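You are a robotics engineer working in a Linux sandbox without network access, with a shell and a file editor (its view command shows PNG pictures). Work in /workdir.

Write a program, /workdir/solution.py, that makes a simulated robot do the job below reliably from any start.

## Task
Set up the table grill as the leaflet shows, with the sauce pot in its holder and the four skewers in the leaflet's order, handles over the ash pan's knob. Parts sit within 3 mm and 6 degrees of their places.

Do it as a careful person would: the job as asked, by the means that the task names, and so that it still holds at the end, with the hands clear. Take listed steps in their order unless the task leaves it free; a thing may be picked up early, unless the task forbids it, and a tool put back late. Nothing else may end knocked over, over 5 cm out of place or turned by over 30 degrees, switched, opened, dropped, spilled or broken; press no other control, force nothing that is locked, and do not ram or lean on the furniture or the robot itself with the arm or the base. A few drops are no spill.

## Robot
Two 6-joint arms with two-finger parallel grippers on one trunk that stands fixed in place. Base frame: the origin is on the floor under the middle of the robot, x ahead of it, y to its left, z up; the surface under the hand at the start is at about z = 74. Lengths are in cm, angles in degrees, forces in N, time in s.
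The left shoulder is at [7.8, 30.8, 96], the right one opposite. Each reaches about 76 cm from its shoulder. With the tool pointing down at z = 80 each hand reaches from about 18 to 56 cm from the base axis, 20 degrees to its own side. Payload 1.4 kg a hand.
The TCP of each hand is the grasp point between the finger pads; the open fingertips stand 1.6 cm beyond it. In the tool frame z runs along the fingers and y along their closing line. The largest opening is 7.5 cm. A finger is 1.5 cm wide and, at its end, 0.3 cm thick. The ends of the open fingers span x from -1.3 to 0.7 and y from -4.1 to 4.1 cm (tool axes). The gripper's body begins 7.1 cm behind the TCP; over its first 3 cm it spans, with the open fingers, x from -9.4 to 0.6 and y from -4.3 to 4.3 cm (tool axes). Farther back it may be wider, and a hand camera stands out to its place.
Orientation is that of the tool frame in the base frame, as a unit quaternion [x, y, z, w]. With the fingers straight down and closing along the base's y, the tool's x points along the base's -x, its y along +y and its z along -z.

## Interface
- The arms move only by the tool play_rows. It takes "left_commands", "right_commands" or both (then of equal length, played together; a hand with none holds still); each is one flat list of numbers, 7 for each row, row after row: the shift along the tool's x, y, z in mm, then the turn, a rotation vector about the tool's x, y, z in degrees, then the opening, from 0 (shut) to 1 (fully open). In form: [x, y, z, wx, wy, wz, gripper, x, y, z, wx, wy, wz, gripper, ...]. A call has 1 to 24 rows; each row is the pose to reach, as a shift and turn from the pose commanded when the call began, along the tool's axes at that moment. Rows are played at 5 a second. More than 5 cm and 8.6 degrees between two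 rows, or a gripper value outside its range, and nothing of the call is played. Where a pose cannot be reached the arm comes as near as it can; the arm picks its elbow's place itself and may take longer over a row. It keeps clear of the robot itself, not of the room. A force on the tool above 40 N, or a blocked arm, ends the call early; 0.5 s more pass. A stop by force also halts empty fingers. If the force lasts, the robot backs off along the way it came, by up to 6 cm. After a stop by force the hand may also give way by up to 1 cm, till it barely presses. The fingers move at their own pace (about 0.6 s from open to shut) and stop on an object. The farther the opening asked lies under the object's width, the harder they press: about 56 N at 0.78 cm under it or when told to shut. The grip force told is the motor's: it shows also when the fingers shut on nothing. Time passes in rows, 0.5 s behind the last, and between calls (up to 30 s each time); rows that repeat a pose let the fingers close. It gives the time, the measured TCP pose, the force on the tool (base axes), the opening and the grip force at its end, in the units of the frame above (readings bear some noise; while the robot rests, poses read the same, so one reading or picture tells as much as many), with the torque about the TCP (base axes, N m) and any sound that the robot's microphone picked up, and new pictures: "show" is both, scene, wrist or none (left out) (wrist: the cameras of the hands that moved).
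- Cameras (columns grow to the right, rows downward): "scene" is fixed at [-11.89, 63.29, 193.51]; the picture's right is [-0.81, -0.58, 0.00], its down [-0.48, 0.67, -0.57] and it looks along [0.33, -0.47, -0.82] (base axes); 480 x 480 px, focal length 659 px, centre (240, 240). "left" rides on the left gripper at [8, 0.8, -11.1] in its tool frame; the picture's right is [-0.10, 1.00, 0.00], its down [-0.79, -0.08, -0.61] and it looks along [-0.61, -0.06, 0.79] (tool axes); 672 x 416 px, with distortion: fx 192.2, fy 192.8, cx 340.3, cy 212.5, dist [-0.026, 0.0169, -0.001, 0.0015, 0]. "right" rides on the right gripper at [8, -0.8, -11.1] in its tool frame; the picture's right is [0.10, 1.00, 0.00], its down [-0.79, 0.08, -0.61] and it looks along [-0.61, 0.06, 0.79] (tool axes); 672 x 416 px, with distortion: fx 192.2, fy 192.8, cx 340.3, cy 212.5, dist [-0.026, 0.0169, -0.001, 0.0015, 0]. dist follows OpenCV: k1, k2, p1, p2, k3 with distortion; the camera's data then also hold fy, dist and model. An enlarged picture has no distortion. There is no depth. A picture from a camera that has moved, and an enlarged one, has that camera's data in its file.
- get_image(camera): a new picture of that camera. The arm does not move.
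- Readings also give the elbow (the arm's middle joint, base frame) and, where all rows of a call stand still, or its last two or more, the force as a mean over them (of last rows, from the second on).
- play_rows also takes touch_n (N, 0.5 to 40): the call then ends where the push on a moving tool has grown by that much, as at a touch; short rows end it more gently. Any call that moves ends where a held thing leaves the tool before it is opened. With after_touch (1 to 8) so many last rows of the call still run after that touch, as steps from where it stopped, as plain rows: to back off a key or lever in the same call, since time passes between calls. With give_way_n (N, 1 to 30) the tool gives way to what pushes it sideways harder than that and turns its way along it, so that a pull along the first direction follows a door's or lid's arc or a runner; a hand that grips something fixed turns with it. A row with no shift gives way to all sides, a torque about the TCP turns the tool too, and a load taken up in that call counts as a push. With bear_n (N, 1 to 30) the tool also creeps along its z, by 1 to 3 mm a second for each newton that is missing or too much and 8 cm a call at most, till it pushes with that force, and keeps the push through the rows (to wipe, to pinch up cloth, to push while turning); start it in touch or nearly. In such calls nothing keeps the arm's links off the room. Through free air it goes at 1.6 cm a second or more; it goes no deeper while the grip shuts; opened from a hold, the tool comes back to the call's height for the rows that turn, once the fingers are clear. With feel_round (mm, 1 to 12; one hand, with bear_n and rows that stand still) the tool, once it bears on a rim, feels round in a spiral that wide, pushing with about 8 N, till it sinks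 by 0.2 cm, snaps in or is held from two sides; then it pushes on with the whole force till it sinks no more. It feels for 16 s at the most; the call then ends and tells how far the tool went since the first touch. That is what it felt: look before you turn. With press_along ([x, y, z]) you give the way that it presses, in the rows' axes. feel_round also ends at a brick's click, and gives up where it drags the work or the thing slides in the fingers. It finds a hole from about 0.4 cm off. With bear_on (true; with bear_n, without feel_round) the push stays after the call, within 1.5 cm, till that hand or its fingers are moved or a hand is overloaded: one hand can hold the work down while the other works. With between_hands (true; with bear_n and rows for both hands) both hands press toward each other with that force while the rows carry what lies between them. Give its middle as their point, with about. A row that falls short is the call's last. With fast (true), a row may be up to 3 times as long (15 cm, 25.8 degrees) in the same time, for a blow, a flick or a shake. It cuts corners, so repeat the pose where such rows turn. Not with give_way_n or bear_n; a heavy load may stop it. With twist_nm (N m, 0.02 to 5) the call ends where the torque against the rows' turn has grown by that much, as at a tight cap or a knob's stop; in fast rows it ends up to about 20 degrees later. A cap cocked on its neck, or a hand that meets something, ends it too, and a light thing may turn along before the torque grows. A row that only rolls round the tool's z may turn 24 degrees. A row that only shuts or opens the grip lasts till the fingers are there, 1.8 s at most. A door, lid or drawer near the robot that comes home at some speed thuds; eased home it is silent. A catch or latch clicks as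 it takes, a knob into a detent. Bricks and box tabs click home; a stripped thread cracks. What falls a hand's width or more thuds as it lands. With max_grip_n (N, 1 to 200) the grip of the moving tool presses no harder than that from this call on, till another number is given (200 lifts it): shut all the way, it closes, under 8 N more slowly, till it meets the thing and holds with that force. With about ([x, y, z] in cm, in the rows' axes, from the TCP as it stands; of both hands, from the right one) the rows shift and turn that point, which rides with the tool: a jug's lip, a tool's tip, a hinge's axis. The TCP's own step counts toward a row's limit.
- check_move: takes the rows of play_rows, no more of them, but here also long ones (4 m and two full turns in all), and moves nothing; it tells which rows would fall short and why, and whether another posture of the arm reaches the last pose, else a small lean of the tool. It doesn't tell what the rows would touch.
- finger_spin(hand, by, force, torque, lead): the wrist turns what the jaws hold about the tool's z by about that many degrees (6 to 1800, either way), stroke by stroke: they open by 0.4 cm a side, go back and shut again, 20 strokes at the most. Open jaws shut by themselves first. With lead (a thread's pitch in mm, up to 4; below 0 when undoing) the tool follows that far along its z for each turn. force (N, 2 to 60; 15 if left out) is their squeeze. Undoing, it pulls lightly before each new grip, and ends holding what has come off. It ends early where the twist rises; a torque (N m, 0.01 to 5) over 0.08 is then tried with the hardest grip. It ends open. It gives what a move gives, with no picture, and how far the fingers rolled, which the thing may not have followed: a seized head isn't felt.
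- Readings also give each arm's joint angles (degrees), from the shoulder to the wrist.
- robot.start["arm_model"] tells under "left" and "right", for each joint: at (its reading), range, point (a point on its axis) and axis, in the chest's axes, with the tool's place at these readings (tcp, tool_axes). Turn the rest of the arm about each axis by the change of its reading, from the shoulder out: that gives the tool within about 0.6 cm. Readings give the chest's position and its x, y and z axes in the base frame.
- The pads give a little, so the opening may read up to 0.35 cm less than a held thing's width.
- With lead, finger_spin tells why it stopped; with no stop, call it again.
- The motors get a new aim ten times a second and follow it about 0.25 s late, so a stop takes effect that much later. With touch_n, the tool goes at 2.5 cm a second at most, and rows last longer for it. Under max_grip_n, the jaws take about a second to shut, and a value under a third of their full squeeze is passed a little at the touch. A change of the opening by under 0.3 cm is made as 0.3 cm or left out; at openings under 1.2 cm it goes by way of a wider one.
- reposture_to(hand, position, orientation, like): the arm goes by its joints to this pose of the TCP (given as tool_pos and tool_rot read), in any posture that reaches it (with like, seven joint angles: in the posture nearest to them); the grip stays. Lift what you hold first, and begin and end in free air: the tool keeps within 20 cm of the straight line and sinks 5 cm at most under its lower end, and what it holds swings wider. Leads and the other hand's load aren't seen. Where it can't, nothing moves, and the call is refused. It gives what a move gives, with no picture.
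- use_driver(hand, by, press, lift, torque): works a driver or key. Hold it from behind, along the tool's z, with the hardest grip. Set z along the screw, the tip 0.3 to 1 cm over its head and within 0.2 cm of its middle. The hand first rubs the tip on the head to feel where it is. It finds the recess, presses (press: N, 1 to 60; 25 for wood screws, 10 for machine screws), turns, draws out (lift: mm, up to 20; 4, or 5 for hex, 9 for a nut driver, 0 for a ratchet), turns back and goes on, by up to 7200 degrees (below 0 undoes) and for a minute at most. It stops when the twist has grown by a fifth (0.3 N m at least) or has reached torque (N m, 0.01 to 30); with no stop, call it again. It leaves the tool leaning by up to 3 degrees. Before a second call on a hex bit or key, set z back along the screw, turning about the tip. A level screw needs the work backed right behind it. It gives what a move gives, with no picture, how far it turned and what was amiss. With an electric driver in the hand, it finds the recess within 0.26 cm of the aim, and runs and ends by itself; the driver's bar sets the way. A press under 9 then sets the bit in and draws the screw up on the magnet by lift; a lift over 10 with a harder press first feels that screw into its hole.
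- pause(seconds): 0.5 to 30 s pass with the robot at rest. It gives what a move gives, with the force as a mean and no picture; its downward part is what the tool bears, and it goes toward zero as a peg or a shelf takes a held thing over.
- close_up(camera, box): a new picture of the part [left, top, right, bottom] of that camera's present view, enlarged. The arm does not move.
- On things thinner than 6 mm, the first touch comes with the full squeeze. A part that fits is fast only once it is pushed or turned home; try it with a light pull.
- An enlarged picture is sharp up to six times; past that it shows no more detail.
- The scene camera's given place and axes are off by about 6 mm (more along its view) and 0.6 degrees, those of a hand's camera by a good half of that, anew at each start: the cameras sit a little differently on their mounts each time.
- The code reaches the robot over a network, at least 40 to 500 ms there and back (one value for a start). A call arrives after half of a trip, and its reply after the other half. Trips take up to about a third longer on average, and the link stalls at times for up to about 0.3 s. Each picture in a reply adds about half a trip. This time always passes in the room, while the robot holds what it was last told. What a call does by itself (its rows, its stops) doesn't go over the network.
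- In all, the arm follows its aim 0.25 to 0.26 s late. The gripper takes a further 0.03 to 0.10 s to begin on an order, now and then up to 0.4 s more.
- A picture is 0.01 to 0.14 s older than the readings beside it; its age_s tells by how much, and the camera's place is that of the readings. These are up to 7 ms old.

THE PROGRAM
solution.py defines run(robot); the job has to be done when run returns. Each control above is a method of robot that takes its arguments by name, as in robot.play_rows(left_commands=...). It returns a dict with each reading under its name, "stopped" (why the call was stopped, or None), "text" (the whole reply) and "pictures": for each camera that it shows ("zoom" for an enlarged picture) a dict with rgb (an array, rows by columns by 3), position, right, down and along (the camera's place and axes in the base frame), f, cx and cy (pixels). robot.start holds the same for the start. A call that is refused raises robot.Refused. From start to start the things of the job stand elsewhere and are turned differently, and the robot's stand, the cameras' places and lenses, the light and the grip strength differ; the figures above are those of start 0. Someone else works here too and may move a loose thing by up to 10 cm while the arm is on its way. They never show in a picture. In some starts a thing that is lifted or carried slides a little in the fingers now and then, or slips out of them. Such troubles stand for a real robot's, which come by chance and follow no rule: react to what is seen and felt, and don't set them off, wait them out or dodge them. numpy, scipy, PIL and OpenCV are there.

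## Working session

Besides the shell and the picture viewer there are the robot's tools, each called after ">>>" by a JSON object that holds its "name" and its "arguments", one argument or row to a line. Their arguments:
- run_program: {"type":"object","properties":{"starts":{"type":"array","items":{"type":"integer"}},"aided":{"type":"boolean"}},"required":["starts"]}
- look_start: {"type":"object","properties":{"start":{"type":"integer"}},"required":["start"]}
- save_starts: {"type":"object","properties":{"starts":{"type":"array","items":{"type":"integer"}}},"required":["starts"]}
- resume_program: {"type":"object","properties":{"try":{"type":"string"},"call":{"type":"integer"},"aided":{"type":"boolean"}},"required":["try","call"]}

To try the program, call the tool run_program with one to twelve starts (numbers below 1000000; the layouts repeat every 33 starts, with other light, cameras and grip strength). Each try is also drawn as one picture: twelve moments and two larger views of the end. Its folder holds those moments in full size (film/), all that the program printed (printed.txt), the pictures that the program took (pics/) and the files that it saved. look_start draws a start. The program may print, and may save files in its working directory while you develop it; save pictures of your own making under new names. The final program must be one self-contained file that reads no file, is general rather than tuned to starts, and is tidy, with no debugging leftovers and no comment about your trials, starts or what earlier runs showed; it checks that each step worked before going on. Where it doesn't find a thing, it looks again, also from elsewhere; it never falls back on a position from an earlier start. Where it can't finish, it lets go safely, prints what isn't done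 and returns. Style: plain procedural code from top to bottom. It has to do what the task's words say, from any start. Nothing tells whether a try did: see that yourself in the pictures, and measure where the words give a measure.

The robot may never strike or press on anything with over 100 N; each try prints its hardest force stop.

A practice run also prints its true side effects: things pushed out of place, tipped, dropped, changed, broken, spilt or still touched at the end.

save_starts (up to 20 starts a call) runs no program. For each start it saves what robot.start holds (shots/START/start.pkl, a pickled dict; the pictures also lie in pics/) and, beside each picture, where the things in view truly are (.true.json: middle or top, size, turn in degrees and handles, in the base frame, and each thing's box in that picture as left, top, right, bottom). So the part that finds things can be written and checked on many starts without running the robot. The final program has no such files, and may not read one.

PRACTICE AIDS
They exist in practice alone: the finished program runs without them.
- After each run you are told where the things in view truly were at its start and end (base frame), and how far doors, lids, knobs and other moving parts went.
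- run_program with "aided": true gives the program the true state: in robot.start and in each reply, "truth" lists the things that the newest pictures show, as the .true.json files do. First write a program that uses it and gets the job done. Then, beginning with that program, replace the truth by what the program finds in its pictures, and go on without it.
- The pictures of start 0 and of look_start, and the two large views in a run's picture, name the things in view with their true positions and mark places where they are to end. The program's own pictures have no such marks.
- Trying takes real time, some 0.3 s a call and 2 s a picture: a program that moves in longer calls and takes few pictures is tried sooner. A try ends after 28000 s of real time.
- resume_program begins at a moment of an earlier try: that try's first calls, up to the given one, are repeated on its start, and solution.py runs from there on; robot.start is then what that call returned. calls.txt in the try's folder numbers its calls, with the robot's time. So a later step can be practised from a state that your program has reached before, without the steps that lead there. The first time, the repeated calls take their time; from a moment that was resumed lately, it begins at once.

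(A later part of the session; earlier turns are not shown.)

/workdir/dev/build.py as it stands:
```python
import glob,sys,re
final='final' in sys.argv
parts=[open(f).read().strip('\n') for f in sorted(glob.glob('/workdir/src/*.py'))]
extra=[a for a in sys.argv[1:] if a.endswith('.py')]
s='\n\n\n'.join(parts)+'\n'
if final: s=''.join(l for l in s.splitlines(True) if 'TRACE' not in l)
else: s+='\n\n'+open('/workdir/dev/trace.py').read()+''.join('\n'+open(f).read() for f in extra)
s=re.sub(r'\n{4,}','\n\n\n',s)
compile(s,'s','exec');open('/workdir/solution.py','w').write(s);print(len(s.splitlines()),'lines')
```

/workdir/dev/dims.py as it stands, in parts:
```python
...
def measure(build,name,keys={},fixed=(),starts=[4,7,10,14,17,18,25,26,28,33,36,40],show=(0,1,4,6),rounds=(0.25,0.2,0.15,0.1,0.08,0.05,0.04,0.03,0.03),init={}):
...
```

```bash
cd /workdir && sed -n 1500,1920p solution.py
```

```text
def take_view(job, hand, windows, whole=True):
    shots = ([job.robot.get_image(camera=hand)["pictures"][hand]] if whole else []) + [zoom(job, hand, window) for window in windows]
    tool = tool_pose(job, hand)
    return {"hand": hand, "joints": read_joints(job.reply, hand), "tool": tool, "guess": tool, "slack": VIEW_SLACK,
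            "cover": cover_of(job, hand, tool), "pictures": [prepare(shot, job.mount[hand]) for shot in shots]}


def window_on(job, hand, points, least=170):
    """The part of the hand's picture that shows these points."""
    pixels = project(job.lens[hand], carry(inv(tool_pose(job, hand) @ job.mount[hand]), points))
    low, high = np.clip([pixels.min(0) - 12, pixels.max(0) + 12], 0, [672, 416])
    size = np.array([1, 416 / 672]) * np.clip(np.max((high - low) * [1, 672 / 416]), least, 400)
    corner = np.clip((low + high - size) / 2, 0, [672, 416] - size)
    return [*corner, *(corner + size)]


def outline_points(job, hand, names):
    """Points on the named things that the hand does not hide from its camera."""
    tool = tool_pose(job, hand)
    points = np.vstack([carry(where(job, name), SKIN[name]) for name in names])
    seen = carry(inv(tool @ job.mount[hand]), points)
    shown = in_frame(job.lens[hand], seen) & (seen[:, 1] < 0.25 * seen[:, 2])
    return points[shown] if shown.any() else points


def align(job, view, pictures):
    """The view's tool, turned so that the edges of the things on the table lie about where the pictures have edges."""
    camera, steps = view["tool"] @ pictures[0]["mount"], np.arange(-4, 4.1, 0.5)
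    turns = np.array(list(itertools.product(steps, steps, (-2, -1, 0, 1, 2))))
    R, scores, total = Rotation.from_rotvec(turns, degrees=True).as_matrix().astype(np.float32), 0, 1e-6
    for picture in pictures:
        rows = []
        for name, T in standing(job, job.lost):
            index = edges_in_view(picture, camera, SHAPES[name], T, blockers_of(job, view, [name]))
            seen, _, _, lengths = edge_lines(picture, inv(camera) @ T, SHAPES[name], index)
            rows += list(np.c_[seen, SHAPES[name]["runs"][index] @ (inv(camera) @ T)[:3, :3].T, lengths * (0.3 if name == "grate" else 1)])
        if len(rows) > 30:
            rows = np.array(rows, np.float32)
            length = rows[:, 6].sum()
            rows = rows[np.searchsorted(np.cumsum(rows[:, 6]), (np.arange(300) + 0.5) / 300 * length)]
            scores += edge_scores(picture, 1 if picture["f"] < 300 else 2, rows[:, :3] @ R, rows[:, 3:6] @ R).mean(1) * length
            total += length
    return camera @ pose(R[np.argmax(scores / total - 0.002 * np.sum(turns ** 2, 1))]) @ inv(pictures[0]["mount"])


def register(job, view, pictures, tries=6):
    """Find the pose of the view's tool among the things on the table, as they are known."""
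    names = [name for name, _ in standing(job, job.lost)]
    rigid, rng, best = {name: [0.01] * 6 for name in names}, np.random.default_rng(0), (-1, view["tool"])
    for k in range(tries):
        start = {**view, "tool": view["guess"] @ shift(*rng.normal(0, 0.6 * (k > 0), 3)), "pictures": pictures}
        start["tool"] = start["tool"] if k == 1 else align(job, start, pictures)
        poses, shares = match(job, [start], names, (0.7, 0.6, 0.5, 0.4, 0.3, 0.25), slack=rigid)
        mark = sum(share * length for share, length in shares.values()) / (sum(length for _, length in shares.values()) + 1)
        best = max(best, (mark, poses[0]), key=lambda pair: pair[0])
        if mark > 0.7:
            break
    view["tool"] = best[1]


def rivals_of(job, name, length):
    """Other places of a thing that look much like its known one, each with the lead that it needs: a rail may lean in its
    sockets, and the grate's bars and the pieces of pepper repeat."""
    if name in RAILS:
        return [(nearest_seat(job, name) @ shift(0, 0, abs(a) / 7) @ spin(0, a) @ shift(0, 0, -abs(a) / 7), 0.08 + 0.05 * (a != 0))
                for a in (0, -4, 4, -8, 8)]
    return [(job.place[name] @ shift(*np.multiply(REPEATS[name], s)), abs(s) * (0.022 + 60 / length)) for s in (0, -1, 1)]


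def follow_rivals(job, views, name, share, length):
    """Take a rival place for a thing if the views fit clearly better that way."""
    found = [(max(share, 0.34), job.place[name])]
    slack = {name: (0.1, 0.08, 0.05, 1.0, 0.1, 0.4)} if name in RAILS else None
    for job.place[name], lead in rivals_of(job, name, length):
        poses, shares = match(job, steadied(views, 0.005), [name], (0.2, 0.15, 0.1, 0.08), slack=slack)
        carrier = poses[0] if job.on[name] in SIDE else where(job, name) @ inv(job.place[name])
        found.append((shares.get(name, [0])[0] - lead, inv(carrier) @ poses[name]))
    best, job.place[name] = max(found, key=lambda trial: trial[0])
    return best > found[0][0]


def slides(xs, zs, swings):
    """Ways in which a thing can move between the fingers."""
    return np.array([shift(x, 0, z) @ spin(1, a) for x in xs for z in zs for a in swings])


SLIDES = np.concatenate([slides(np.arange(-1.5, 1.6, 0.3), np.arange(-0.9, 2.2, 0.3), range(-30, 31, 2)),
                         slides(np.arange(-0.84, 0.9, 0.12), np.arange(-0.6, 0.9, 0.12), range(-5, 6))])


def follow_slide(job, views, name):
    """Allow for a held thing having slid or swung between the fingers, if the views fit clearly better that way.

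    The grate's bars look alike at any slant, so a wide swing of it is believed only where the known pose fits badly.
    """
    views, held, tool = steadied(views, 0.005), job.place[name], views[0]["tool"]
    poses, found = tool @ SLIDES @ held, []
    for T in [tool @ held, *poses[best_apart(poses, edge_votes(job, views, name, poses, 1), 3, 0.8, 5)]]:
        job.place[name] = inv(tool) @ T
        slack = {name: (0.3, slack_of(job, name)[1], 0.3, 0.3, 3, 0.3)} if found else None
        fitted, shares = match(job, views, [name], (0.3, 0.25, 0.2, 0.15, 0.1, 0.08), slack=slack)
        share, length = shares.get(name, (0, 0))
        found.append((share - 0.05 * gap(inv(held), inv(fitted[name]) @ tool)[0], length, inv(tool) @ fitted[name]))
        if found[0][0] > CLOSE_FIT:
            break
    share, length, _ = found[0]
    least, widest = max(0.7 * length, 350, 10 * SHAPES[name]["outline"]), 7 if name == "grate" and share > 0.58 else 40
    better = [(mark, T) for mark, shown, T in found
              if shown > least and mark > max(share + 0.03 + 50 / shown, 0.45) and gap(held, T)[1] < widest]
    job.place[name] = max(better, key=lambda trial: trial[0])[1] if better else held
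    return bool(better)


def check_blade(job, views, name):
    """Note whether a skewer's blade lies flat or stands on its edge."""
    T, solid, sums = where(job, name), hull([solid for colour, solid in SHAPES[name]["parts"] if colour != "mirror"]), np.full((2, 2), 1e-6)
    for view, (k, P) in itertools.product(views, enumerate((T, T @ spin(1, 90)))):
        picture = view["pictures"][-1]
        camera = view["tool"] @ picture["mount"]
        index = edges_in_view(picture, camera, BLADE, P, blockers_of(job, view, [name]) + [(solid, T)])
        if len(index):
            _, pixels, runs, lengths = edge_lines(picture, inv(camera) @ P, BLADE, index)
            sums[k] += find_edges(picture, pixels, runs, 1.2)[1] @ lengths, lengths.sum()
    flat_share, edge_share = sums[:, 0] / sums[:, 1]
    if sums[:, 1].min() > 100 and abs(flat_share - edge_share) > 0.1:
        job.on_edge[name] = edge_share > flat_share


def take_views(job, hand, focus):
    """A view with a close-up of the focus; at the grill, the other hand adds one from where it stands by.

    Seen from there, the bars of a grate that is held above the rim crowd together and would mislead the fit.
    """
    views, other = [take_view(job, hand, [window_on(job, hand, outline_points(job, hand, focus))])], OTHER[hand]
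    if any(name in with_load(job, "grill") for name in focus) and overlooks(job, other, tool_pose(job, other)):
        points = np.vstack([carry(where(job, name), SKIN[name]) for name in {"grill", *focus}])
        views.append(take_view(job, other, [window_on(job, other, points, 112)], other in job.travelled))
        if held_by(job, hand) == "grate" and where(job, "grate")[2, 3] > TABLE + 8.8:
            views[1]["ignore"] = "grate"
    return views


def look(job, hand, focus):
    """Improve all poses by new views of the focus; things that are not where they were are sought in them.

    Returns the names of the things that they show in their known places.
    """
    views, load = take_views(job, hand, focus), held_by(job, hand)
    names, fine = [name for name in job.place if name not in job.lost], (0.5, 0.4, 0.3, 0.25, 0.2, 0.15, 0.1, 0.08)
    for again in (False, True):
        for view in views[::-1]:
            doubt = min(0.15 + np.abs(view["joints"] - job.last_seen_at.get(view["hand"], 999)).max() / 60, 0.6)
            if view["hand"] in job.travelled or again and view["hand"] == hand:
                doubt, view["slack"] = 1.0, VIEW_SLACK
                register(job, view, view["pictures"][:1 if view["hand"] == hand else 2], 4)
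            view["slack"] = VIEW_SLACK * doubt
        slack = {name: slack_of(job, name, doubt) for name in names}
        poses, shares = match(job, views, names, fine, slack=slack)
        fitted = [{**view, "tool": poses[k]} for k, view in enumerate(views)]
        doubtful = [name for name in RAILS if job.on.get(name) == "grill" and load != "grill" and shares.get(name, [1])[0] < 0.55]
        doubtful += [name for name in REPEATS if name in focus and name in shares and job.on[name] != "grill"]
        changed = [follow_rivals(job, fitted, name, *shares[name]) for name in doubtful if shares[name][1] > 600]
        if load and load != "grill" and shares.get(load, [0])[0] < CLOSE_FIT:
            changed.append(follow_slide(job, fitted, load))
        if any(changed):
            poses, shares = match(job, fitted, names, fine[2:], slack=slack)
        seen = [name for name in shares if shares[name][0] > (0.3 if name in (*RAILS, "skewer rest") else 0.42)]
        if set(focus) <= {*seen, load} or doubt == 1:
            break
    wanted = {*focus, *(job.on[name] for name in focus if name not in seen)}
    near = {*focus, *(job.on[name] for name in focus)}
    missed = [name for name, (share, length) in shares.items()
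              if name not in seen and (name in wanted or share < 0.22 and length > (300 if name in near else 700))]
    if missed:
        poses, _ = match(job, fitted, seen, (0.3, 0.2, 0.1, 0.08), slack=slack)
    adopt(job, views, poses, [name for name in seen if name in near or job.on[name] == "grill" or plainly_seen(*shares[name])])
    for view in views:
        learn_error(job, view)
        job.travelled.discard(view["hand"])
    job.unsure -= set(seen) & set(focus)
    for name in set(seen) & set(focus) & set(FOODS):
        if job.on[name] == "grill":
            check_blade(job, views, name)
    for name in missed:
        if job.on[name] is None or name in focus and job.on[name] in RACKS:
            job.lost.update(with_load(job, name))
            seek(job, views, name, 0.0 if name in wanted else 0.62)
    return seen


def seek(job, views, name, least=0.0):
    """Search the views for a lost thing near its last place, and for what it carried; least is the share of edges it must show."""
    if enter(job, views, name, where(job, name), least):
        job.lost -= set(with_load(job, name))
    return name in job.place and name not in job.lost


def viewpoint(job, target, turn=0):
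    """The hand and the tool's pose for a good view of a point on the table; turn picks among several."""
    hand = "left" if (target[1] > -4) != (turn % 3 == 2 and abs(target[1]) < 25) else "right"
    hand = OTHER[hand] if held_by(job, hand) else hand
    away = unit(np.r_[target[:2] - [6, 30 * SIDE[hand]], 0])
    tools = np.array([aimed(hand, np.r_[(target - away * back)[:2], z], tilt, (0, 30, 0, -30)[turn % 4])
                      for back in np.arange(-4, 40, 4.0) for z in (96, 100, 104) for tilt in (0, 10, 20, 30)])
    seen = (np.linalg.inv(tools @ job.mount[hand]) @ np.r_[target, 1])[:, :3]
    cost = np.abs(seen[:, 1] / seen[:, 2] + 0.33) * 8 + np.abs(np.linalg.norm(seen, axis=1) - 36) / 8 + reach_cost(job, hand, tools, 0)
    cost[headroom(job, hand, tools, 4) < 3] = np.inf
    return hand, tools[cost.argmin()]


def search(job, name):
    """Look for a thing from several sides: round its last place if it had one, and else all over the table."""
    last = [where(job, name)[:3, 3] * [1, 1, 0] + [0, 0, TABLE]] * 3 if name in job.place else []
    all_over = [np.array([x, y, TABLE]) for x, y in ((45, -45), (45, -8), (45, 30), (65, 15), (65, -30), (30, -20))]
    for turn, target in enumerate(last + all_over):
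        hand, T = viewpoint(job, target, turn if turn < len(last) else 0)
        job.opening[hand] = 7.5
        go(job, hand, T)
        view = take_view(job, hand, TILES)
        register(job, view, view["pictures"])
        improve(job, [view])
        learn_error(job, view)
        if 0 < turn < len(last) and job.on[name] in RACKS:
            seek(job, [view], job.on[name], 0.62)
        if enter(job, [view], name) if turn >= len(last) else seek(job, [view], name):
            job.lost -= set(with_load(job, name))
            return
    raise RuntimeError(f"the {name} is not to be found")


def learn_mount(job, hand, pictures):
    """Where the camera truly sits on the hand, from close-ups of the open fingertips."""
    ties = [(None, "tool", np.eye(4), [0.001] * 6), (None, "tips", np.eye(4), (0.4, 0.4, 0.4, 0.05, 0.05, 0.05))]
    shape = fingertips_shape()
    sightings = [(picture, "tool", "tips", shape, ()) for picture in pictures]
    trials = [fit({"tool": np.eye(4), "tips": shift(*guess)}, ties, sightings, (0.3, 0.25, 0.2, 0.15, 0.1, 0.07, 0.05, 0.05))
              for guess in itertools.product((-0.9, -0.3, 0.3, 0.9), (-0.5, 0, 0.5), (-0.7, 0, 0.7))]
    poses, shares = max(trials, key=lambda trial: trial[1]["tips"][0])
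    if shares["tips"][0] > 0.5:
        job.mount[hand] = inv(poses["tips"]) @ job.mount[hand]


def survey(job, sideways):
    """Find the things from two poses of each hand. Returns the views."""
    near, far = [], []
    for hand in SIDE:
        views, tips = [], []
        for x, z, tilt in ((27, 105, 12), (42, 108, 24)):
            go(job, hand, shift(x, sideways * SIDE[hand], z) @ spin(1, -tilt) @ DOWN)
            views.append(take_view(job, hand, TILES, False))
            tips.append(prepare(zoom(job, hand, [230, 160, 450, 296]), job.mount[hand]))
        learn_mount(job, hand, tips)
        for picture in views[0]["pictures"] + views[1]["pictures"]:
            picture["mount"] = job.mount[hand]
        learn_wood(job, views[0])
        near.append(views[0])
        far.append(views[1])
    return take_in(job, near, far)


def take_in(job, near, far):
    views = anchor(job, [{**view, "slack": (0.5, 0.5, 0.5, 3, 3, 3)} for view in far])
    if views:
        improve(job, views, (0.6, 0.5, 0.4, 0.3, 0.3, 0.2))
        for view in views:
            learn_error(job, view)
        for view in near:
            if view["hand"] in job.last_seen_at:
                view["tool"] = view["guess"] = corrected(view["hand"], job.error[view["hand"]], view["joints"])
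                view["slack"] = (0.3, 0.3, 0.3, 0.8, 0.8, 0.8)
                register(job, view, view["pictures"])
                views.append(view)
        improve(job, views)
        for name in THINGS[1:]:
            enter(job, views, name)
    return views


# The foods' printed colours against the paper: brightness, red over green and green over blue (logarithms).
PRINTED = {"sausage": (-0.8, 0.45, 0.05), "maize": (-0.65, 0.2, 0.45), "pepper": (-0.9, -0.15, 0.2), "cheese": (-0.25, 0.02, 0.12)}


def printed_order(view, picture, leaflet):
    """How badly the colours fit in the last panel of a leaflet in this pose, and its four foods from left to right."""
    u, w = np.meshgrid(np.arange(7, 26, 0.1), np.arange(15, -1, -0.1))
    seen = carry(inv(view["tool"] @ picture["mount"]) @ leaflet @ BOARD, np.stack([u, 0 * u, w], -1))
    shown = in_frame(picture, seen)
    if shown.mean() < 0.4:
        return np.inf, None
    tint = tints(sample(picture["tones"][0], project(picture, seen)))
    paper = shown & (tint[..., 0] > np.percentile(tint[shown][:, 0], 50))
    patches = cv2.blur(tint - np.median(tint[paper], 0), (5, 13)) + 9 * ~shown[..., None]
    misfit = {food: np.sum(((patches - colour) / [0.3, 0.1, 0.1]) ** 2, -1) for food, colour in PRINTED.items()}
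    return min((sum(misfit[food][:, k * step:k * step + 130] for k, food in enumerate(order)).min(), order)
               for order in itertools.permutations(FOODS) for step in range(12, 18))


def best_reading(views, leaflet):
    return min((printed_order(view, picture, leaflet) for view in views for picture in view["pictures"]), key=lambda reading: reading[0])


def read_order(job, views):
    """Read the skewers' order in these views; where they don't show it clearly, look at the leaflet from other places."""
    for turn in range(7):
        misfit, order = best_reading(views, where(job, "leaflet"))
        if misfit < 3 + 0.7 * turn:
            return order
        panel = carry(where(job, "leaflet") @ BOARD, [(u, 0, w) for u in (7, 24) for w in (0, 15)])
        hand, T = viewpoint(job, panel.mean(0), turn)
        go(job, hand, T)
        views = [take_view(job, hand, [window_on(job, hand, panel)])]
        register(job, views[0], views[0]["pictures"][:1])
        if turn == 0 or not enter(job, views, "leaflet"):
            improve(job, views)
    raise RuntimeError("the leaflet cannot be read")


# ---------------------------------------------------------------- taking things and letting them go

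def goal(job, hand, base, T, rise=0.0):
    """The tool's pose that brings its load, or the empty tool, above the pose T on a base thing (None for the table)."""
    load = held_by(job, hand)
    return shift(0, 0, rise) @ (where(job, base) @ T if base else T) @ (inv(job.place[load]) if load else np.eye(4))


def home_in(job, hand, base, T, rise, within, tries=3):
    """Move to that goal, then look and correct. within and the result: the miss sideways and in height."""
    for _ in range(tries):
        if joint_room(joints_to(job, hand, goal(job, hand, base, T, rise))) < 0:
            raise RuntimeError(f"the {hand} arm does not reach far enough")
        reach(job, hand, goal(job, hand, base, T, rise), np.array(within) * 0.8, 3)
        target = goal(job, hand, base, T, rise)
        blocked = miss(job, hand, target)[1] > 0.7 and tool_pose(job, hand)[2, 3] > target[2, 3] - 0.2
        watch(job, hand, [name for name in (base, held_by(job, hand)) if name])
        left = miss(job, hand, goal(job, hand, base, T, rise))
        if np.all(left < within) or blocked:
            break
    return left


def watch(job, hand, focus):
    """Look, and make sure that the things in focus are where they should be."""
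    job.unsure.update(name for name in focus if job.on[name] == "grill" and name != "grate")
    seen = look(job, hand, focus)
    for name in focus:
        if name not in seen and job.on[name] != hand:
            if job.on[name] == "grill":
                lose(job, name)
            raise RuntimeError(f"the {name} is not seen where it was")


def close_on(job, hand, name, grasp):
    job.opening[hand], job.grasp[hand], job.attempt = grasp["opening"], grasp, (name, hand, grasp["number"])
    go(job, hand, goal(job, hand, name, grasp["pose"], 7))
    watch(job, hand, [name])
    home_in(job, hand, name, grasp["pose"], 3.6, (0.4, 0.7), 2)
    rise = max(TABLE + 0.6 - carry(goal(job, hand, name, grasp["pose"]), finger_points(grasp["opening"]))[:, 2].min(), 0)
    if home_in(job, hand, name, grasp["pose"], rise, (0.22, 0.35)).max() > 0.7:
        raise RuntimeError(f"the fingers do not get round the {name}")
    off = to_six(inv(tool_pose(job, hand)) @ where(job, name) @ grasp["pose"])
    width = set_fingers(job, hand, 0, 18 if name == "pot" else 60)
    if not max(grasp["width"] - 0.5, EMPTY) < width < grasp["width"] + 0.35:
        set_fingers(job, hand, grasp["opening"])
        raise RuntimeError(f"the fingers did not get the {name}")
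    put(job, name, hand, from_six(off * [1, 0, 1, 0, 1, 0]) @ inv(grasp["pose"]))
    job.handled.add(name)


def pick(job, hand, name, grasp):
    if job.on[name] != hand:
        close_on(job, hand, name, grasp)
        glide(job, hand, shift(0, 0, 3.5) @ tool_pose(job, hand), 0.25)


def let_go(job, hand, base, T):
    """Open the fingers, with the load at the pose T on a base thing, and draw the hand up."""
    name = held_by(job, hand)
    put(job, name, base, T)
    job.unsure.add(name)
    job.placings[name] += base == "grill"
    job.on_edge[name] = False
    set_fingers(job, hand, job.grasp[hand]["release"])
    glide(job, hand, shift(0, 0, 4.5) @ tool_pose(job, hand), 0.4)
    set_fingers(job, hand, 7.5)
    if name not in look(job, hand, [name, base] if base else [name]) and job.on[name] == base:
        lose(job, name)


def set_down(job, hand, spot):
    """Lower the load onto a spot of the table till the table holds the hand back, and let it go."""
    go(job, hand, goal(job, hand, None, spot, 6))
    watch(job, hand, [held_by(job, hand)])
    home_in(job, hand, None, spot, 1.2, (0.7, 0.6), 2)
    for depth in (0.5, 1.1, 1.7):
        glide(job, hand, goal(job, hand, None, spot, -depth))
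        if tool_pose(job, hand)[2, 3] > goal(job, hand, None, spot, 0.3 - depth)[2, 3]:
            break
    let_go(job, hand, None, spot)


# ---------------------------------------------------------------- the parts into their places

ENTRY = {"grate": 4.6, "pot": 0.9, **dict.fromkeys(RAILS, 2.25), **dict.fromkeys(FOODS, 1.8)}


def look_from_beside(job, hand, seat, rise):
    """Hold the load beside the grill, where it does not hide it, and look."""
    tools = np.array([goal(job, hand, "grill", shift(0, y, 0) @ seat, rise) for y in (-11, 11, -7, 7, 0)])
    cameras = carry(inv(where(job, "grill")), (tools @ job.mount[hand])[:, :3, 3])
    costs = np.minimum(reach_cost(job, hand, tools, 0), 20) + np.abs(cameras[:, 1]) / 8 + [0, 0, 2, 2, 5]
    go(job, hand, tools[np.argmin(costs + 50 * (headroom(job, hand, tools, 2.4) < 2))])
    watch(job, hand, ["grill", held_by(job, hand)])


def put_home(job, hand, base, seat, roll=0):
    """Centre the load just over its seat and let it go. Returns whether it got there."""
    name = held_by(job, hand)
    rise, within = (0.8, 0.14) if name in FOODS else (0.35, 0.25 if name in RAILS else 0.14)
    if name != "pot" and home_in(job, hand, base, seat @ spin(1, roll), rise, (within, 0.3), 4).max() > 0.6:
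```

```bash
cd /workdir && sed -n 1920,2350p solution.py
```

```text
    if name != "pot" and home_in(job, hand, base, seat @ spin(1, roll), rise, (within, 0.3), 4).max() > 0.6:
        return False
    if name in FOODS:
        ease(job, hand, goal(job, hand, base, seat @ spin(1, roll), 0.3))
    elif name != "grate":
        glide(job, hand, goal(job, hand, base, seat, -0.15), 0.15)
    let_go(job, hand, base, seat)
    return True


def off_the_rim(job, hand):
    """The shift on the grill that frees a grate caught on the rim: the soft wrist has swung toward the side that is caught."""
    x, y, _ = (read_pose(job.reply, hand)[:3, 3] - job.aim[hand][:3, 3]) @ where(job, "grill")[:3, :3]
    return shift(*unit(np.array([x, y, 0])) * [-0.4, -0.25, 0])


def lower_into(job, hand, base, seat):
    """Bring the load down into its seat: over the opening, a little way in, and then home."""
    name, mouth = held_by(job, hand), seat
    if name == "grate":
        look_from_beside(job, hand, seat, ENTRY[name] + 3.5)
    else:
        go(job, hand, goal(job, hand, base, seat, ENTRY[name] + (6 if name in FOODS else 4)))
        watch(job, hand, [base, name])
    for _ in range(5):
        if miss(job, hand, goal(job, hand, base, mouth))[0] > 0.7:
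            reach(job, hand, goal(job, hand, base, mouth, ENTRY[name] + 3.2), (0.4, 0.6), 2)
        if home_in(job, hand, base, mouth, ENTRY[name] + 1.0, (0.2, 0.5))[0] > 0.7:
            continue
        entered = name in FOODS or home_in(job, hand, base, mouth, max(ENTRY[name] - 1.0, 0), (0.5, 0.55), 1)[1] < 0.55
        if entered and put_home(job, hand, base, seat):
            return
        if name == "grate" and not entered:
            mouth = off_the_rim(job, hand) @ mouth
    raise RuntimeError(f"the {name} does not go into its place")


def straighten(job, name):
    """Grasp a part that is nearly in its place and set it right there.

    A blade on its edge is rolled so that it falls flat. The grate hides the grill's ends, so it is shifted without a look.
    """
    seat, rolls = nearest_seat(job, name), (-40, 40) if job.on_edge.get(name) else (0,)
    there = grasp_costs(job, name, np.array([where(job, "grill") @ seat @ spin(1, a) for a in rolls]), surroundings(standing(job, [name])))
    cost, hand, k, roll = cheapest(lifting_costs(job, name)[..., None] + there)
    if not np.isfinite(cost):
        raise RuntimeError(f"the {name} cannot be grasped")
    close_on(job, hand, name, GRASPS[name][k])
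    if name == "grate":
        reach(job, hand, goal(job, hand, "grill", seat, 0.35), (0.1, 0.25))
        return let_go(job, hand, "grill", seat)
    if name in FOODS:
        glide(job, hand, shift(0, 0, 1.0) @ tool_pose(job, hand), 0.15)
    if not put_home(job, hand, "grill", seat, rolls[roll]):
        raise RuntimeError(f"the {name} does not go into its place")


def rack_costs(job, name):
    """The rack of a rail or skewer, its free seats, and the cost of each hand's each grasp for setting the part in each."""
    rack = "rail stand" if name in RAILS else "skewer rest"
    seats = np.array(seats_on(job, name, rack))
    return rack, seats, grasp_costs(job, name, where(job, rack) @ seats, surroundings(standing(job, [name])), "release")


def put_away(job, hand):
    """Set the hand's load down in a safe place: in its rack if it has one, or else on the table."""
    name = held_by(job, hand)
    if name in (*RAILS, *FOODS):
        rack, seats, costs = rack_costs(job, name)
        costs = costs[list(SIDE).index(hand), job.grasp[hand]["number"]]
        if np.isfinite(costs.min()) or name in RAILS:
            return lower_into(job, hand, rack, seats[costs.argmin()])
    cost, _, _, spot = parking(job, name, np.zeros(job.setbacks[name].shape + (1,)))
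    if not np.isfinite(cost):
        job.place[name] = inv(job.grasp[hand]["pose"])
        raise RuntimeError(f"there is no room to set the {name} down")
    return set_down(job, hand, spot)


def take_off(job, name):
    """Take a skewer off the grill again."""
    cost, hand, k = cheapest(lifting_costs(job, name) + np.minimum(rack_costs(job, name)[2].min(2), 10))
    if not np.isfinite(cost):
        raise RuntimeError(f"the {name} cannot be grasped")
    job.settled.discard(name)
    pick(job, hand, name, GRASPS[name][k])
    put_away(job, hand)


def slide_in_pan(job, hand, seat):
    """Feed the ash pan into its slot till it lies there by itself; where its edge catches, try a little higher or lower."""
    before = shift(0, -PAN_START, 0) @ seat
    go(job, hand, goal(job, hand, "grill", before, 10))
    watch(job, hand, ["grill", "ash pan"])
    home_in(job, hand, "grill", before, 2.5, (0.7, 0.9), 2)
    for rise in (0.4, 0.65, 0.15, 0.5):
        home_in(job, hand, "grill", before, rise, (0.3, 0.2), 4)
        if all(home_in(job, hand, "grill", shift(0, -out, 0) @ seat, rise, (0.5, 0.45), 2)[0] < 0.7 for out in (10.8, PAN_STOP)):
            glide(job, hand, goal(job, hand, "grill", shift(0, -PAN_STOP, 0) @ seat, -0.1))
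            return let_go(job, hand, "grill", shift(0, -PAN_STOP, 0) @ seat)
        glide(job, hand, goal(job, hand, "grill", shift(0, -0.8, 0) @ before, 0.4))
        watch(job, hand, ["grill", "ash pan"])
    raise RuntimeError("the ash pan does not go into its slot")


def pan_push(job):
    """The best way to push the ash pan's knob: the hand, and the tool's poses on the grill before and after the push."""
    knob = carry(job.place["ash pan"], (0, -3.28, 1.5))
    lead = shift(0, min(knob[1], -9.8) + 8.3, min(knob[2] - 2.9, 0))
    grill, grids = where(job, "grill"), surroundings(standing(job, ["ash pan"]))
    kinds = list(itertools.product((0, 15, 30), (0, 180), (0, 12, 24, 35)))
    pushes = np.array([shift(0, -10.25 if lean == 0 else -10.05, 2.55) @ spin(0, lean) @ pinch((0, 0, 1.55), heading, tilt)
                       for lean, heading, tilt in kinds])
    costs = [sum(reach_cost(job, hand, tools) + crowding(grids, tools, 0) for tools in (grill @ lead @ pushes, grill @ pushes))
             + [lean / 10 + tilt / 40 for lean, _, tilt in kinds] for hand in SIDE]
    cost, hand, k = cheapest(np.array(costs))
    if not np.isfinite(cost):
        raise RuntimeError("the ash pan's knob is out of reach")
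    return hand, lead @ pushes[k], pushes[k]


def push_pan(job):
    """Push the ash pan home by its knob, with the fingers shut."""
    hand, before, after = pan_push(job)
    job.opening[hand], job.placings["ash pan"] = 0, job.placings["ash pan"] + 1
    go(job, hand, goal(job, hand, "grill", before, 6))
    watch(job, hand, ["grill", "ash pan"])
    home_in(job, hand, "grill", before, 0, (0.5, 0.35), 2)
    for beyond in (0.5, 1.1, 1.8):
        glide(job, hand, goal(job, hand, "grill", shift(0, beyond, 0) @ after), 0.25)
        lag = (inv(where(job, "grill")) @ tool_pose(job, hand))[1, 3] - after[1, 3]
        job.place["ash pan"] = shift(0, -6.5 + min(lag, 0), 1.4)
        job.unsure.add("ash pan")
        seen = look(job, hand, ["grill", "ash pan"])
        if "ash pan" in seen and job.place["ash pan"][1, 3] > -6.62:
            break
    glide(job, hand, goal(job, hand, "grill", shift(0, -1.5, 0) @ after))
    if "ash pan" not in seen:
        lose(job, "ash pan")


def misplacement(job, name):
    """How far a part on the grill is from its nearest seat: along the grill's axes in cm, and in degrees."""
    T, seat, middle = job.place[name], nearest_seat(job, name), SHAPES[name]["middle"] * (name not in FOODS)
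    return np.r_[carry(T, middle) - carry(seat, middle), gap(seat, T)[1]]


def seated(job, name, allowance=0.0):
    """Whether a part is in its place. The limit grows with each placing, so that doubts about a part do not hold up the rest."""
    if job.on.get(name) != "grill" or name in job.lost or job.on_edge.get(name):
        return False
    x, y, z, angle = misplacement(job, name)
    limit = allowance + 0.03 * job.placings[name] + (0.21 if name in ("pot", *RAILS) else 0.16 if name == "grate" else 0.14)
    return (np.hypot(x * (name != "ash pan"), y) < limit and abs(z) < limit + 0.06
            and angle < (2.5 if name in RAILS else 4.0) + job.placings[name] + 10 * allowance)


# ---------------------------------------------------------------- dragging the grill, and a grate that lies too far away

def level_grill(job, hand):
    """The pinched grill stays flat while the fingers swing on its wall. Enter that, and return their swing in degrees."""
    true, known, first = (np.degrees(np.arctan2(up[0], -up[2])) for up in
                          (tool_pose(job, hand)[2], job.place["grill"][:, 2], job.grasp[hand]["pose"][2]))
    job.place["grill"] = spin(1, known - true) @ job.place["grill"]
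    return first - true


def drag_grill(job, way):
    """Pull the grill by a wall along as much of its way as one grasp allows. The command leads by what the soft arm lags."""
    total = np.cumsum(grasp_costs(job, "grill", way, surroundings(standing(job, ["grill"]))) + job.setbacks["grill"][..., None], 2)
    steps = np.isfinite(total).sum(2)
    mean = np.take_along_axis(total, np.maximum(steps - 1, 0)[..., None], 2)[..., 0] / np.maximum(steps, 1)
    _, hand, k = cheapest(np.where(steps > 1, mean + 0.5 * (len(way) - steps) + 2 * (steps < len(way)), np.inf))
    count = steps[list(SIDE).index(hand), k]
    if count < 2:
        raise RuntimeError("the grill is out of reach")
    close_on(job, hand, "grill", GRASPS["grill"][k])
    for n, T in enumerate([*way[1:count], *[way[count - 1]] * 4]):
        swing, reading = level_grill(job, hand), read_pose(job.reply, hand)
        if n >= count - 1 and np.all(np.array(gap(T, resting(where(job, "grill")))) < (0.8, 3)):
            break
        target = T @ inv(resting(where(job, "grill"))) @ tool_pose(job, hand) @ spin(1, 0.7 * swing)
        step = aim_for(job, hand, target) @ inv(reading)
        if gap(job.aim[hand], reading)[0] > 7:
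            break
        glide_to_aim(job, hand, step @ job.aim[hand], 0.5)
        level_grill(job, hand)
        if n % 3 == 2:
            look(job, hand, ["grill"])
    glide_to_aim(job, hand, read_pose(job.reply, hand), 0.5)
    level_grill(job, hand)
    look(job, hand, ["grill"])
    let_go(job, hand, None, resting(where(job, "grill")))
    moved, left = (np.dot(gap(T, where(job, "grill")), (1, 0.25)) for T in way[[0, -1]])
    if moved < 1.2 and left > 2:
        raise RuntimeError("the grill does not move")


def ready_grill(job, due):
    """Bring the grill toward where its slot is free and all its places are within reach. Returns whether that was needed."""
    plan = grill_plan(job) or plan_aside(job)
    if plan is None:
        job.lost.add(due)
        raise RuntimeError("there is no room to work at the grill")
    way, moves = plan
    job.chores += len(way) > 1 or len(moves) > 0
    for name, hand, grasp, spot in moves:
        pick(job, hand, name, grasp)
        set_down(job, hand, spot)
    rest = way
    for _ in range(2):
        if len(rest) > 1:
            drag_grill(job, rest)
            here = where(job, "grill")
            apart = np.array([np.dot(gap(here, T), (1, 0.25)) for T in way])
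            rest = np.array([here, *way[min(apart.argmin() + 1, len(way) - 1):]]) if apart[-1] > 2 else []
    return len(way) > 1 or len(moves) > 0


def grate_pull(job):
    """The best way to draw the grate nearer: the hand, its pose with a fingertip on the table between two bars, and the pull."""
    here, others = where(job, "grate"), standing(job, ["grate"])
    clear, grids, best = distances(relief(others) > TABLE + 0.1), surroundings(others), (np.inf,)
    gaps = carry(here, [(1.805 * k, y, 0) for k in range(-5, 6) for y in (-3.6, 3.6)])
    leans = [(30, 0), (38, 0), (45, 0), (50, -45), (50, 45)]
    for hand in SIDE:
        hooks = np.array([aimed(hand, p, tilt, roll) for tilt, roll in leans for p in gaps])
        tips = spread_out(hooks, finger_points(0))
        arms = np.tile(gaps, (len(leans), 1)) - here[:3, 3]
        hooks[:, :3, 3] += here[:3, 3] + arms - tips[np.arange(len(tips)), tips[..., 2].argmin(1)]
        hooking = reach_cost(job, hand, hooks, 3) + crowding(grids, shift(0, 0, 0.3) @ hooks, 0) + np.repeat([0, 0.1, 0.5, 2, 2], len(gaps))
        for heading in np.arange(120, 241, 10) if np.isfinite(hooking).any() else ():
            toward = spin(2, heading)[:3, 0]
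            way = np.array([shift(*toward * d) @ here for d in np.arange(2, 15.0, 2)])
            room = np.minimum.accumulate(under(clear, spread_out(way, footprint("grate"))).min(1))
            from_shoulder = np.hypot(way[:, 0, 3] - 6, np.abs(way[:, 1, 3]) - 30)
            lifting = np.minimum(grasp_costs(job, "grate", way, grids).min((0, 1)), from_shoulder / 4)
            costs = np.where(room > 1, lifting + np.maximum(5 - room, 0) / 2 + np.arange(len(room)) / 12, np.inf)
            pull = way[costs.argmin(), :3, 3] - here[:3, 3]
            ends = shift(*pull + 0.3 * UP) @ hooks
            total = (costs.min() + hooking + reach_cost(job, hand, ends, 3) + crowding(grids, ends, 0)
                     + np.abs(np.cross(arms, toward)[:, 2]) / 2 - arms @ toward / 10)
            best = min(best, (total.min(), hand, hooks[total.argmin()], pull), key=lambda option: option[0])
    if len(best) == 1:
        raise RuntimeError("the grate is out of reach")
    return best[1:]


def draw_grate(job):
    """Draw the grate nearer with the tips of the shut fingers between its bars."""
    hand, hook, pull = grate_pull(job)
    hook, job.opening[hand] = inv(where(job, "grate")) @ hook, 0
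    go(job, hand, goal(job, hand, "grate", hook, 5))
    watch(job, hand, ["grate"])
    home_in(job, hand, "grate", hook, 1.5, (0.45, 0.4), 2)
    start = goal(job, hand, "grate", hook)
    glide(job, hand, shift(0, 0, -0.4) @ start)
    step = -1.4 * UP
    for _ in range(4):
        play(job, hand, between(job.aim[hand], shift(*step) @ job.aim[hand], 0.5, 3))
        step = unit(pull) * ((start[:3, 3] + pull - tool_pose(job, hand)[:3, 3]) @ unit(pull) + 1)
        if step @ unit(pull) < 0.7:
            break
    glide_to_aim(job, hand, read_pose(job.reply, hand), 0.5)
    glide(job, hand, shift(0, 0, 6) @ tool_pose(job, hand), 0.5)
    job.place["grate"] = shift(*pull) @ where(job, "grate")
    lose(job, "grate")


# ---------------------------------------------------------------- the job, step by step

MOST_STEPS, MOST_SETBACKS = 70, 12


def new_job(robot):
    """All that the program knows: of the things, of its hands and cameras, and of how far the job has come."""
    start = robot.start
    job = SimpleNamespace(robot=robot, reply=start, on={}, place={}, lost=set(), unsure=set(), handled=set(), on_edge={}, order=None,
                          table=None, views=[], wood={}, grasp={}, last_seen_at={}, travelled=set(SIDE), attempt=None, chores=0,
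                          settled=set(), checked=set(), steps_left=MOST_STEPS)
    job.placings = dict.fromkeys(THINGS, 0)
    job.setbacks = {name: np.zeros((2, len(grasps))) for name, grasps in GRASPS.items()}
    job.aim = {hand: read_pose(start, hand) for hand in SIDE}
    job.opening = {hand: 7.5 for hand in SIDE}
    job.error = {hand: np.zeros(12) for hand in SIDE}
    job.doubt = {hand: np.diag(ERROR_AT_FIRST ** 2) for hand in SIDE}
    job.mount = {hand: inv(job.aim[hand]) @ given_pose(start["pictures"][hand]) for hand in SIDE}
    job.lens = {hand: {"f": shot["f"], "centre": np.array([shot["cx"], shot["cy"]]), "size": np.array(shot["rgb"].shape[1::-1])}
                for hand, shot in start["pictures"].items()}
    return job


def find_all(job):
    """Find every thing, the part of the table that they surely have under them, and the skewers' order."""
    for sideways in (26, 14, 36):
        job.views = job.views or survey(job, sideways)
    if not job.views:
        raise RuntimeError("the grill is not to be found")
    for name in THINGS:
        if name not in job.place:
            search(job, name)
    corners = np.vstack([carry(where(job, name), SHAPES[name]["corners"]) for name in job.place if name not in ("leaflet", *FOODS)])
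    job.table = corners[:, 0].min() - 2, corners[:, 0].max(), corners[:, 1].min() - 2, corners[:, 1].max() + 2
    job.order = read_order(job, job.views)


def bring(job, name):
    """Take a part one step further toward its place."""
    for hand in SIDE:
        if held_by(job, hand) not in (None, name):
            return put_away(job, hand)
    for food in FOODS[::-1]:
        if job.on[food] == "grill" and name in RAILS:
            return take_off(job, food)
    if name == "ash pan" and job.on[name] == "grill":
        return push_pan(job)
    nearly = job.on[name] == "grill" and np.all(np.abs(misplacement(job, name)) < (0.8, 0.8, 0.5, 20))
    if nearly and (job.placings[name] % 3 or job.on_edge.get(name)):
        return straighten(job, name)
    if name == "ash pan" and job.on[name] is None and ready_grill(job, name):
        return None
    cost, hand, grasp, seat, spot = route(job, name)
    if np.isfinite(cost):
        pick(job, hand, name, grasp)
        if seat is None:
            return set_down(job, hand, spot)
        return slide_in_pan(job, hand, seat) if name == "ash pan" else lower_into(job, hand, "grill", seat)
    far = name == "grate" and job.on[name] is None and not np.isfinite(lifting_costs(job, name, ["grill"]).min())
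    if job.on[name] is None and not far and ready_grill(job, name):
        return None
    if name == "grate" and job.on[name] is None:
        return draw_grate(job)
    if job.on[name] not in ("grill", *SIDE):
        job.lost.update(with_load(job, job.on[name] or name))
    raise RuntimeError(f"the {name} cannot be brought to its place")


def inspect(job):
    """Look over the grill, so that a part that was disturbed after its placing is noticed and done again."""
    covered = ["grate"] * (RAILS[0] in job.settled) + list(RAILS) * (FOODS[0] in job.settled)
    parts = doubted = [name for name in PARTS if name in {"grate", *job.settled} and name not in covered]
    job.unsure.update(doubted)
    for turn in range(3):
        hand, T = viewpoint(job, carry(where(job, "grill"), (0, -3, 9)), turn)
        go(job, hand, T)
        seen = look(job, hand, ["grill", *doubted])
        doubted = [name for name in doubted if name not in seen]
        if set(doubted) <= {"ash pan"}:
            break
    for name in set(doubted) - {"ash pan"}:
        lose(job, name)
    job.settled -= {name for name in parts if not seated(job, name, 0.06)}


def next_step(job):
    """Do the next thing that the job needs. Returns whether there was one."""
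    if job.order is None:
        find_all(job)
    job.settled -= job.lost - set(with_load(job, "grill"))
    job.settled -= {name for name in RAILS if not seated(job, name, 0.2) and "grill" not in job.lost}
    name = next((name for name in PARTS if name not in job.settled), None)
    needed = ("grill", *RACKS, *PARTS) if name == "ash pan" else ("grill", job.on.get(name), name)
    lost = [thing for thing in needed if thing in job.lost]
    if lost:
        search(job, lost[0])
    elif name not in job.checked and (name in (FOODS[0], None) or name == "grate" and job.on[name] == "grill"):
        inspect(job)
        job.checked.add(name)
    elif name and seated(job, name):
        job.settled.add(name)
    elif name:
        job.checked -= {"grate", None}
        bring(job, name)
    else:
        return False
    return True


def recover(job):
    """After a setback: mark the grasp that was tried, let the grill go, draw both hands up and put a troublesome load down."""
    if job.attempt:
        name, hand, number = job.attempt
        job.setbacks[name][list(SIDE).index(hand), number] += 2
    for name in set(PARTS) - job.settled:
        job.placings[name] += job.on.get(name) == "grill"
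    for hand in SIDE:
        if held_by(job, hand) == "grill":
            let_go(job, hand, None, resting(where(job, "grill")))
        if tool_pose(job, hand)[2, 3] < TABLE + 20:
            glide(job, hand, shift(0, 0, 5) @ tool_pose(job, hand), 0.4)
        if held_by(job, hand) and not job.attempt:
            put_away(job, hand)


def clear_hand(job, hand):
    """Leave a hand empty and out of the way; a load that finds no better place is lowered till it rests on something."""
    if held_by(job, hand) and not tried(job, put_away, hand) and held_by(job, hand):
        tried(job, play, hand, between(job.aim[hand], shift(0, 0, TABLE + 1 - job.aim[hand][2, 3]) @ job.aim[hand], 0.5, 5), touch_n=8)
        if held_by(job, hand):
            lose(job, held_by(job, hand))
        set_fingers(job, hand, 5.5)
    stand_by(job, hand)


def tried(job, action, *arguments, **options):
    """Run an action and tell whether it went through; a setback is printed."""
    try:
        action(job, *arguments, **options)
    except (RuntimeError, ValueError, LookupError, job.robot.Refused) as setback:
        print("Setback:", setback)
        return False
    return True


def work(job):
    while job.steps_left > 0:
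        job.attempt, job.steps_left = None, job.steps_left - 1
        if not next_step(job):
            return


def run(robot):
    job = new_job(robot)
    for _ in range(MOST_SETBACKS):
        if tried(job, work):
            break
        tried(job, recover)
    for hand in sorted(SIDE, key=lambda hand: held_by(job, hand) is None):
        tried(job, clear_hand, hand)
    undone = [name for name in PARTS if name not in job.settled]
    print("Not in place: " + ", ".join(undone) if undone else "The grill is set up.")
```

```bash
cd /workdir && cat > dev/measure.py <<'E'
# measure.py FILE: each line "start | grill x y z turn | pan | grate | rail | rail | sausage | maize | pepper | cheese | pot" from the printed end truth
import sys,numpy as np
N=['pan','grate','rail','rail','saus','maize','pepper','cheese','pot']
for l in open(sys.argv[1]):
    if not l.strip(): continue
    c=l.split('|'); v=[np.array(x.split(),float) for x in c[1:]]; g=v[0]
    def errs(a):
        cs,sn=np.cos(np.radians(a)),np.sin(np.radians(a)); o=[]
        for k,p in enumerate(v[1:]):
            d=p[:2]-g[:2]; q=np.array([cs*d[0]+sn*d[1]+3.05,-sn*d[0]+cs*d[1],p[2]-74])
            s=[(0,-2.15,2.8),(0,0,6.2),(0,5*np.sign(q[1]),10),(0,5*np.sign(q[1]),10),(-7.2,-3.45,11.73),(-2.4,-3.45,11.73),(2.4,-3.45,11.73),(7.2,-3.45,11.73),(16,0,7.2)][k]
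            o.append(np.linalg.norm(q-s))
        return np.array(o)
    a=min(g[3]+np.linspace(-.5,.5,11),key=lambda a:(errs(a)**2).sum()); e=errs(a)
    t=[abs((p[3]-g[3]+90)%180-90) for p in v[1:9]]
    print(c[0],' '.join('%s %.2f%s'%(n,x,'!!' if x>0.3 else '') for n,x in zip(N,e)),'| worst %.2f cm, %d deg'%(e.max(),max(t)))
E
python3 dev/build.py final && cp solution.py dev/final_v1.py && md5sum solution.py
```

```text
2350 lines
b1c39872d634a033ad407fec6d63f456  solution.py
```

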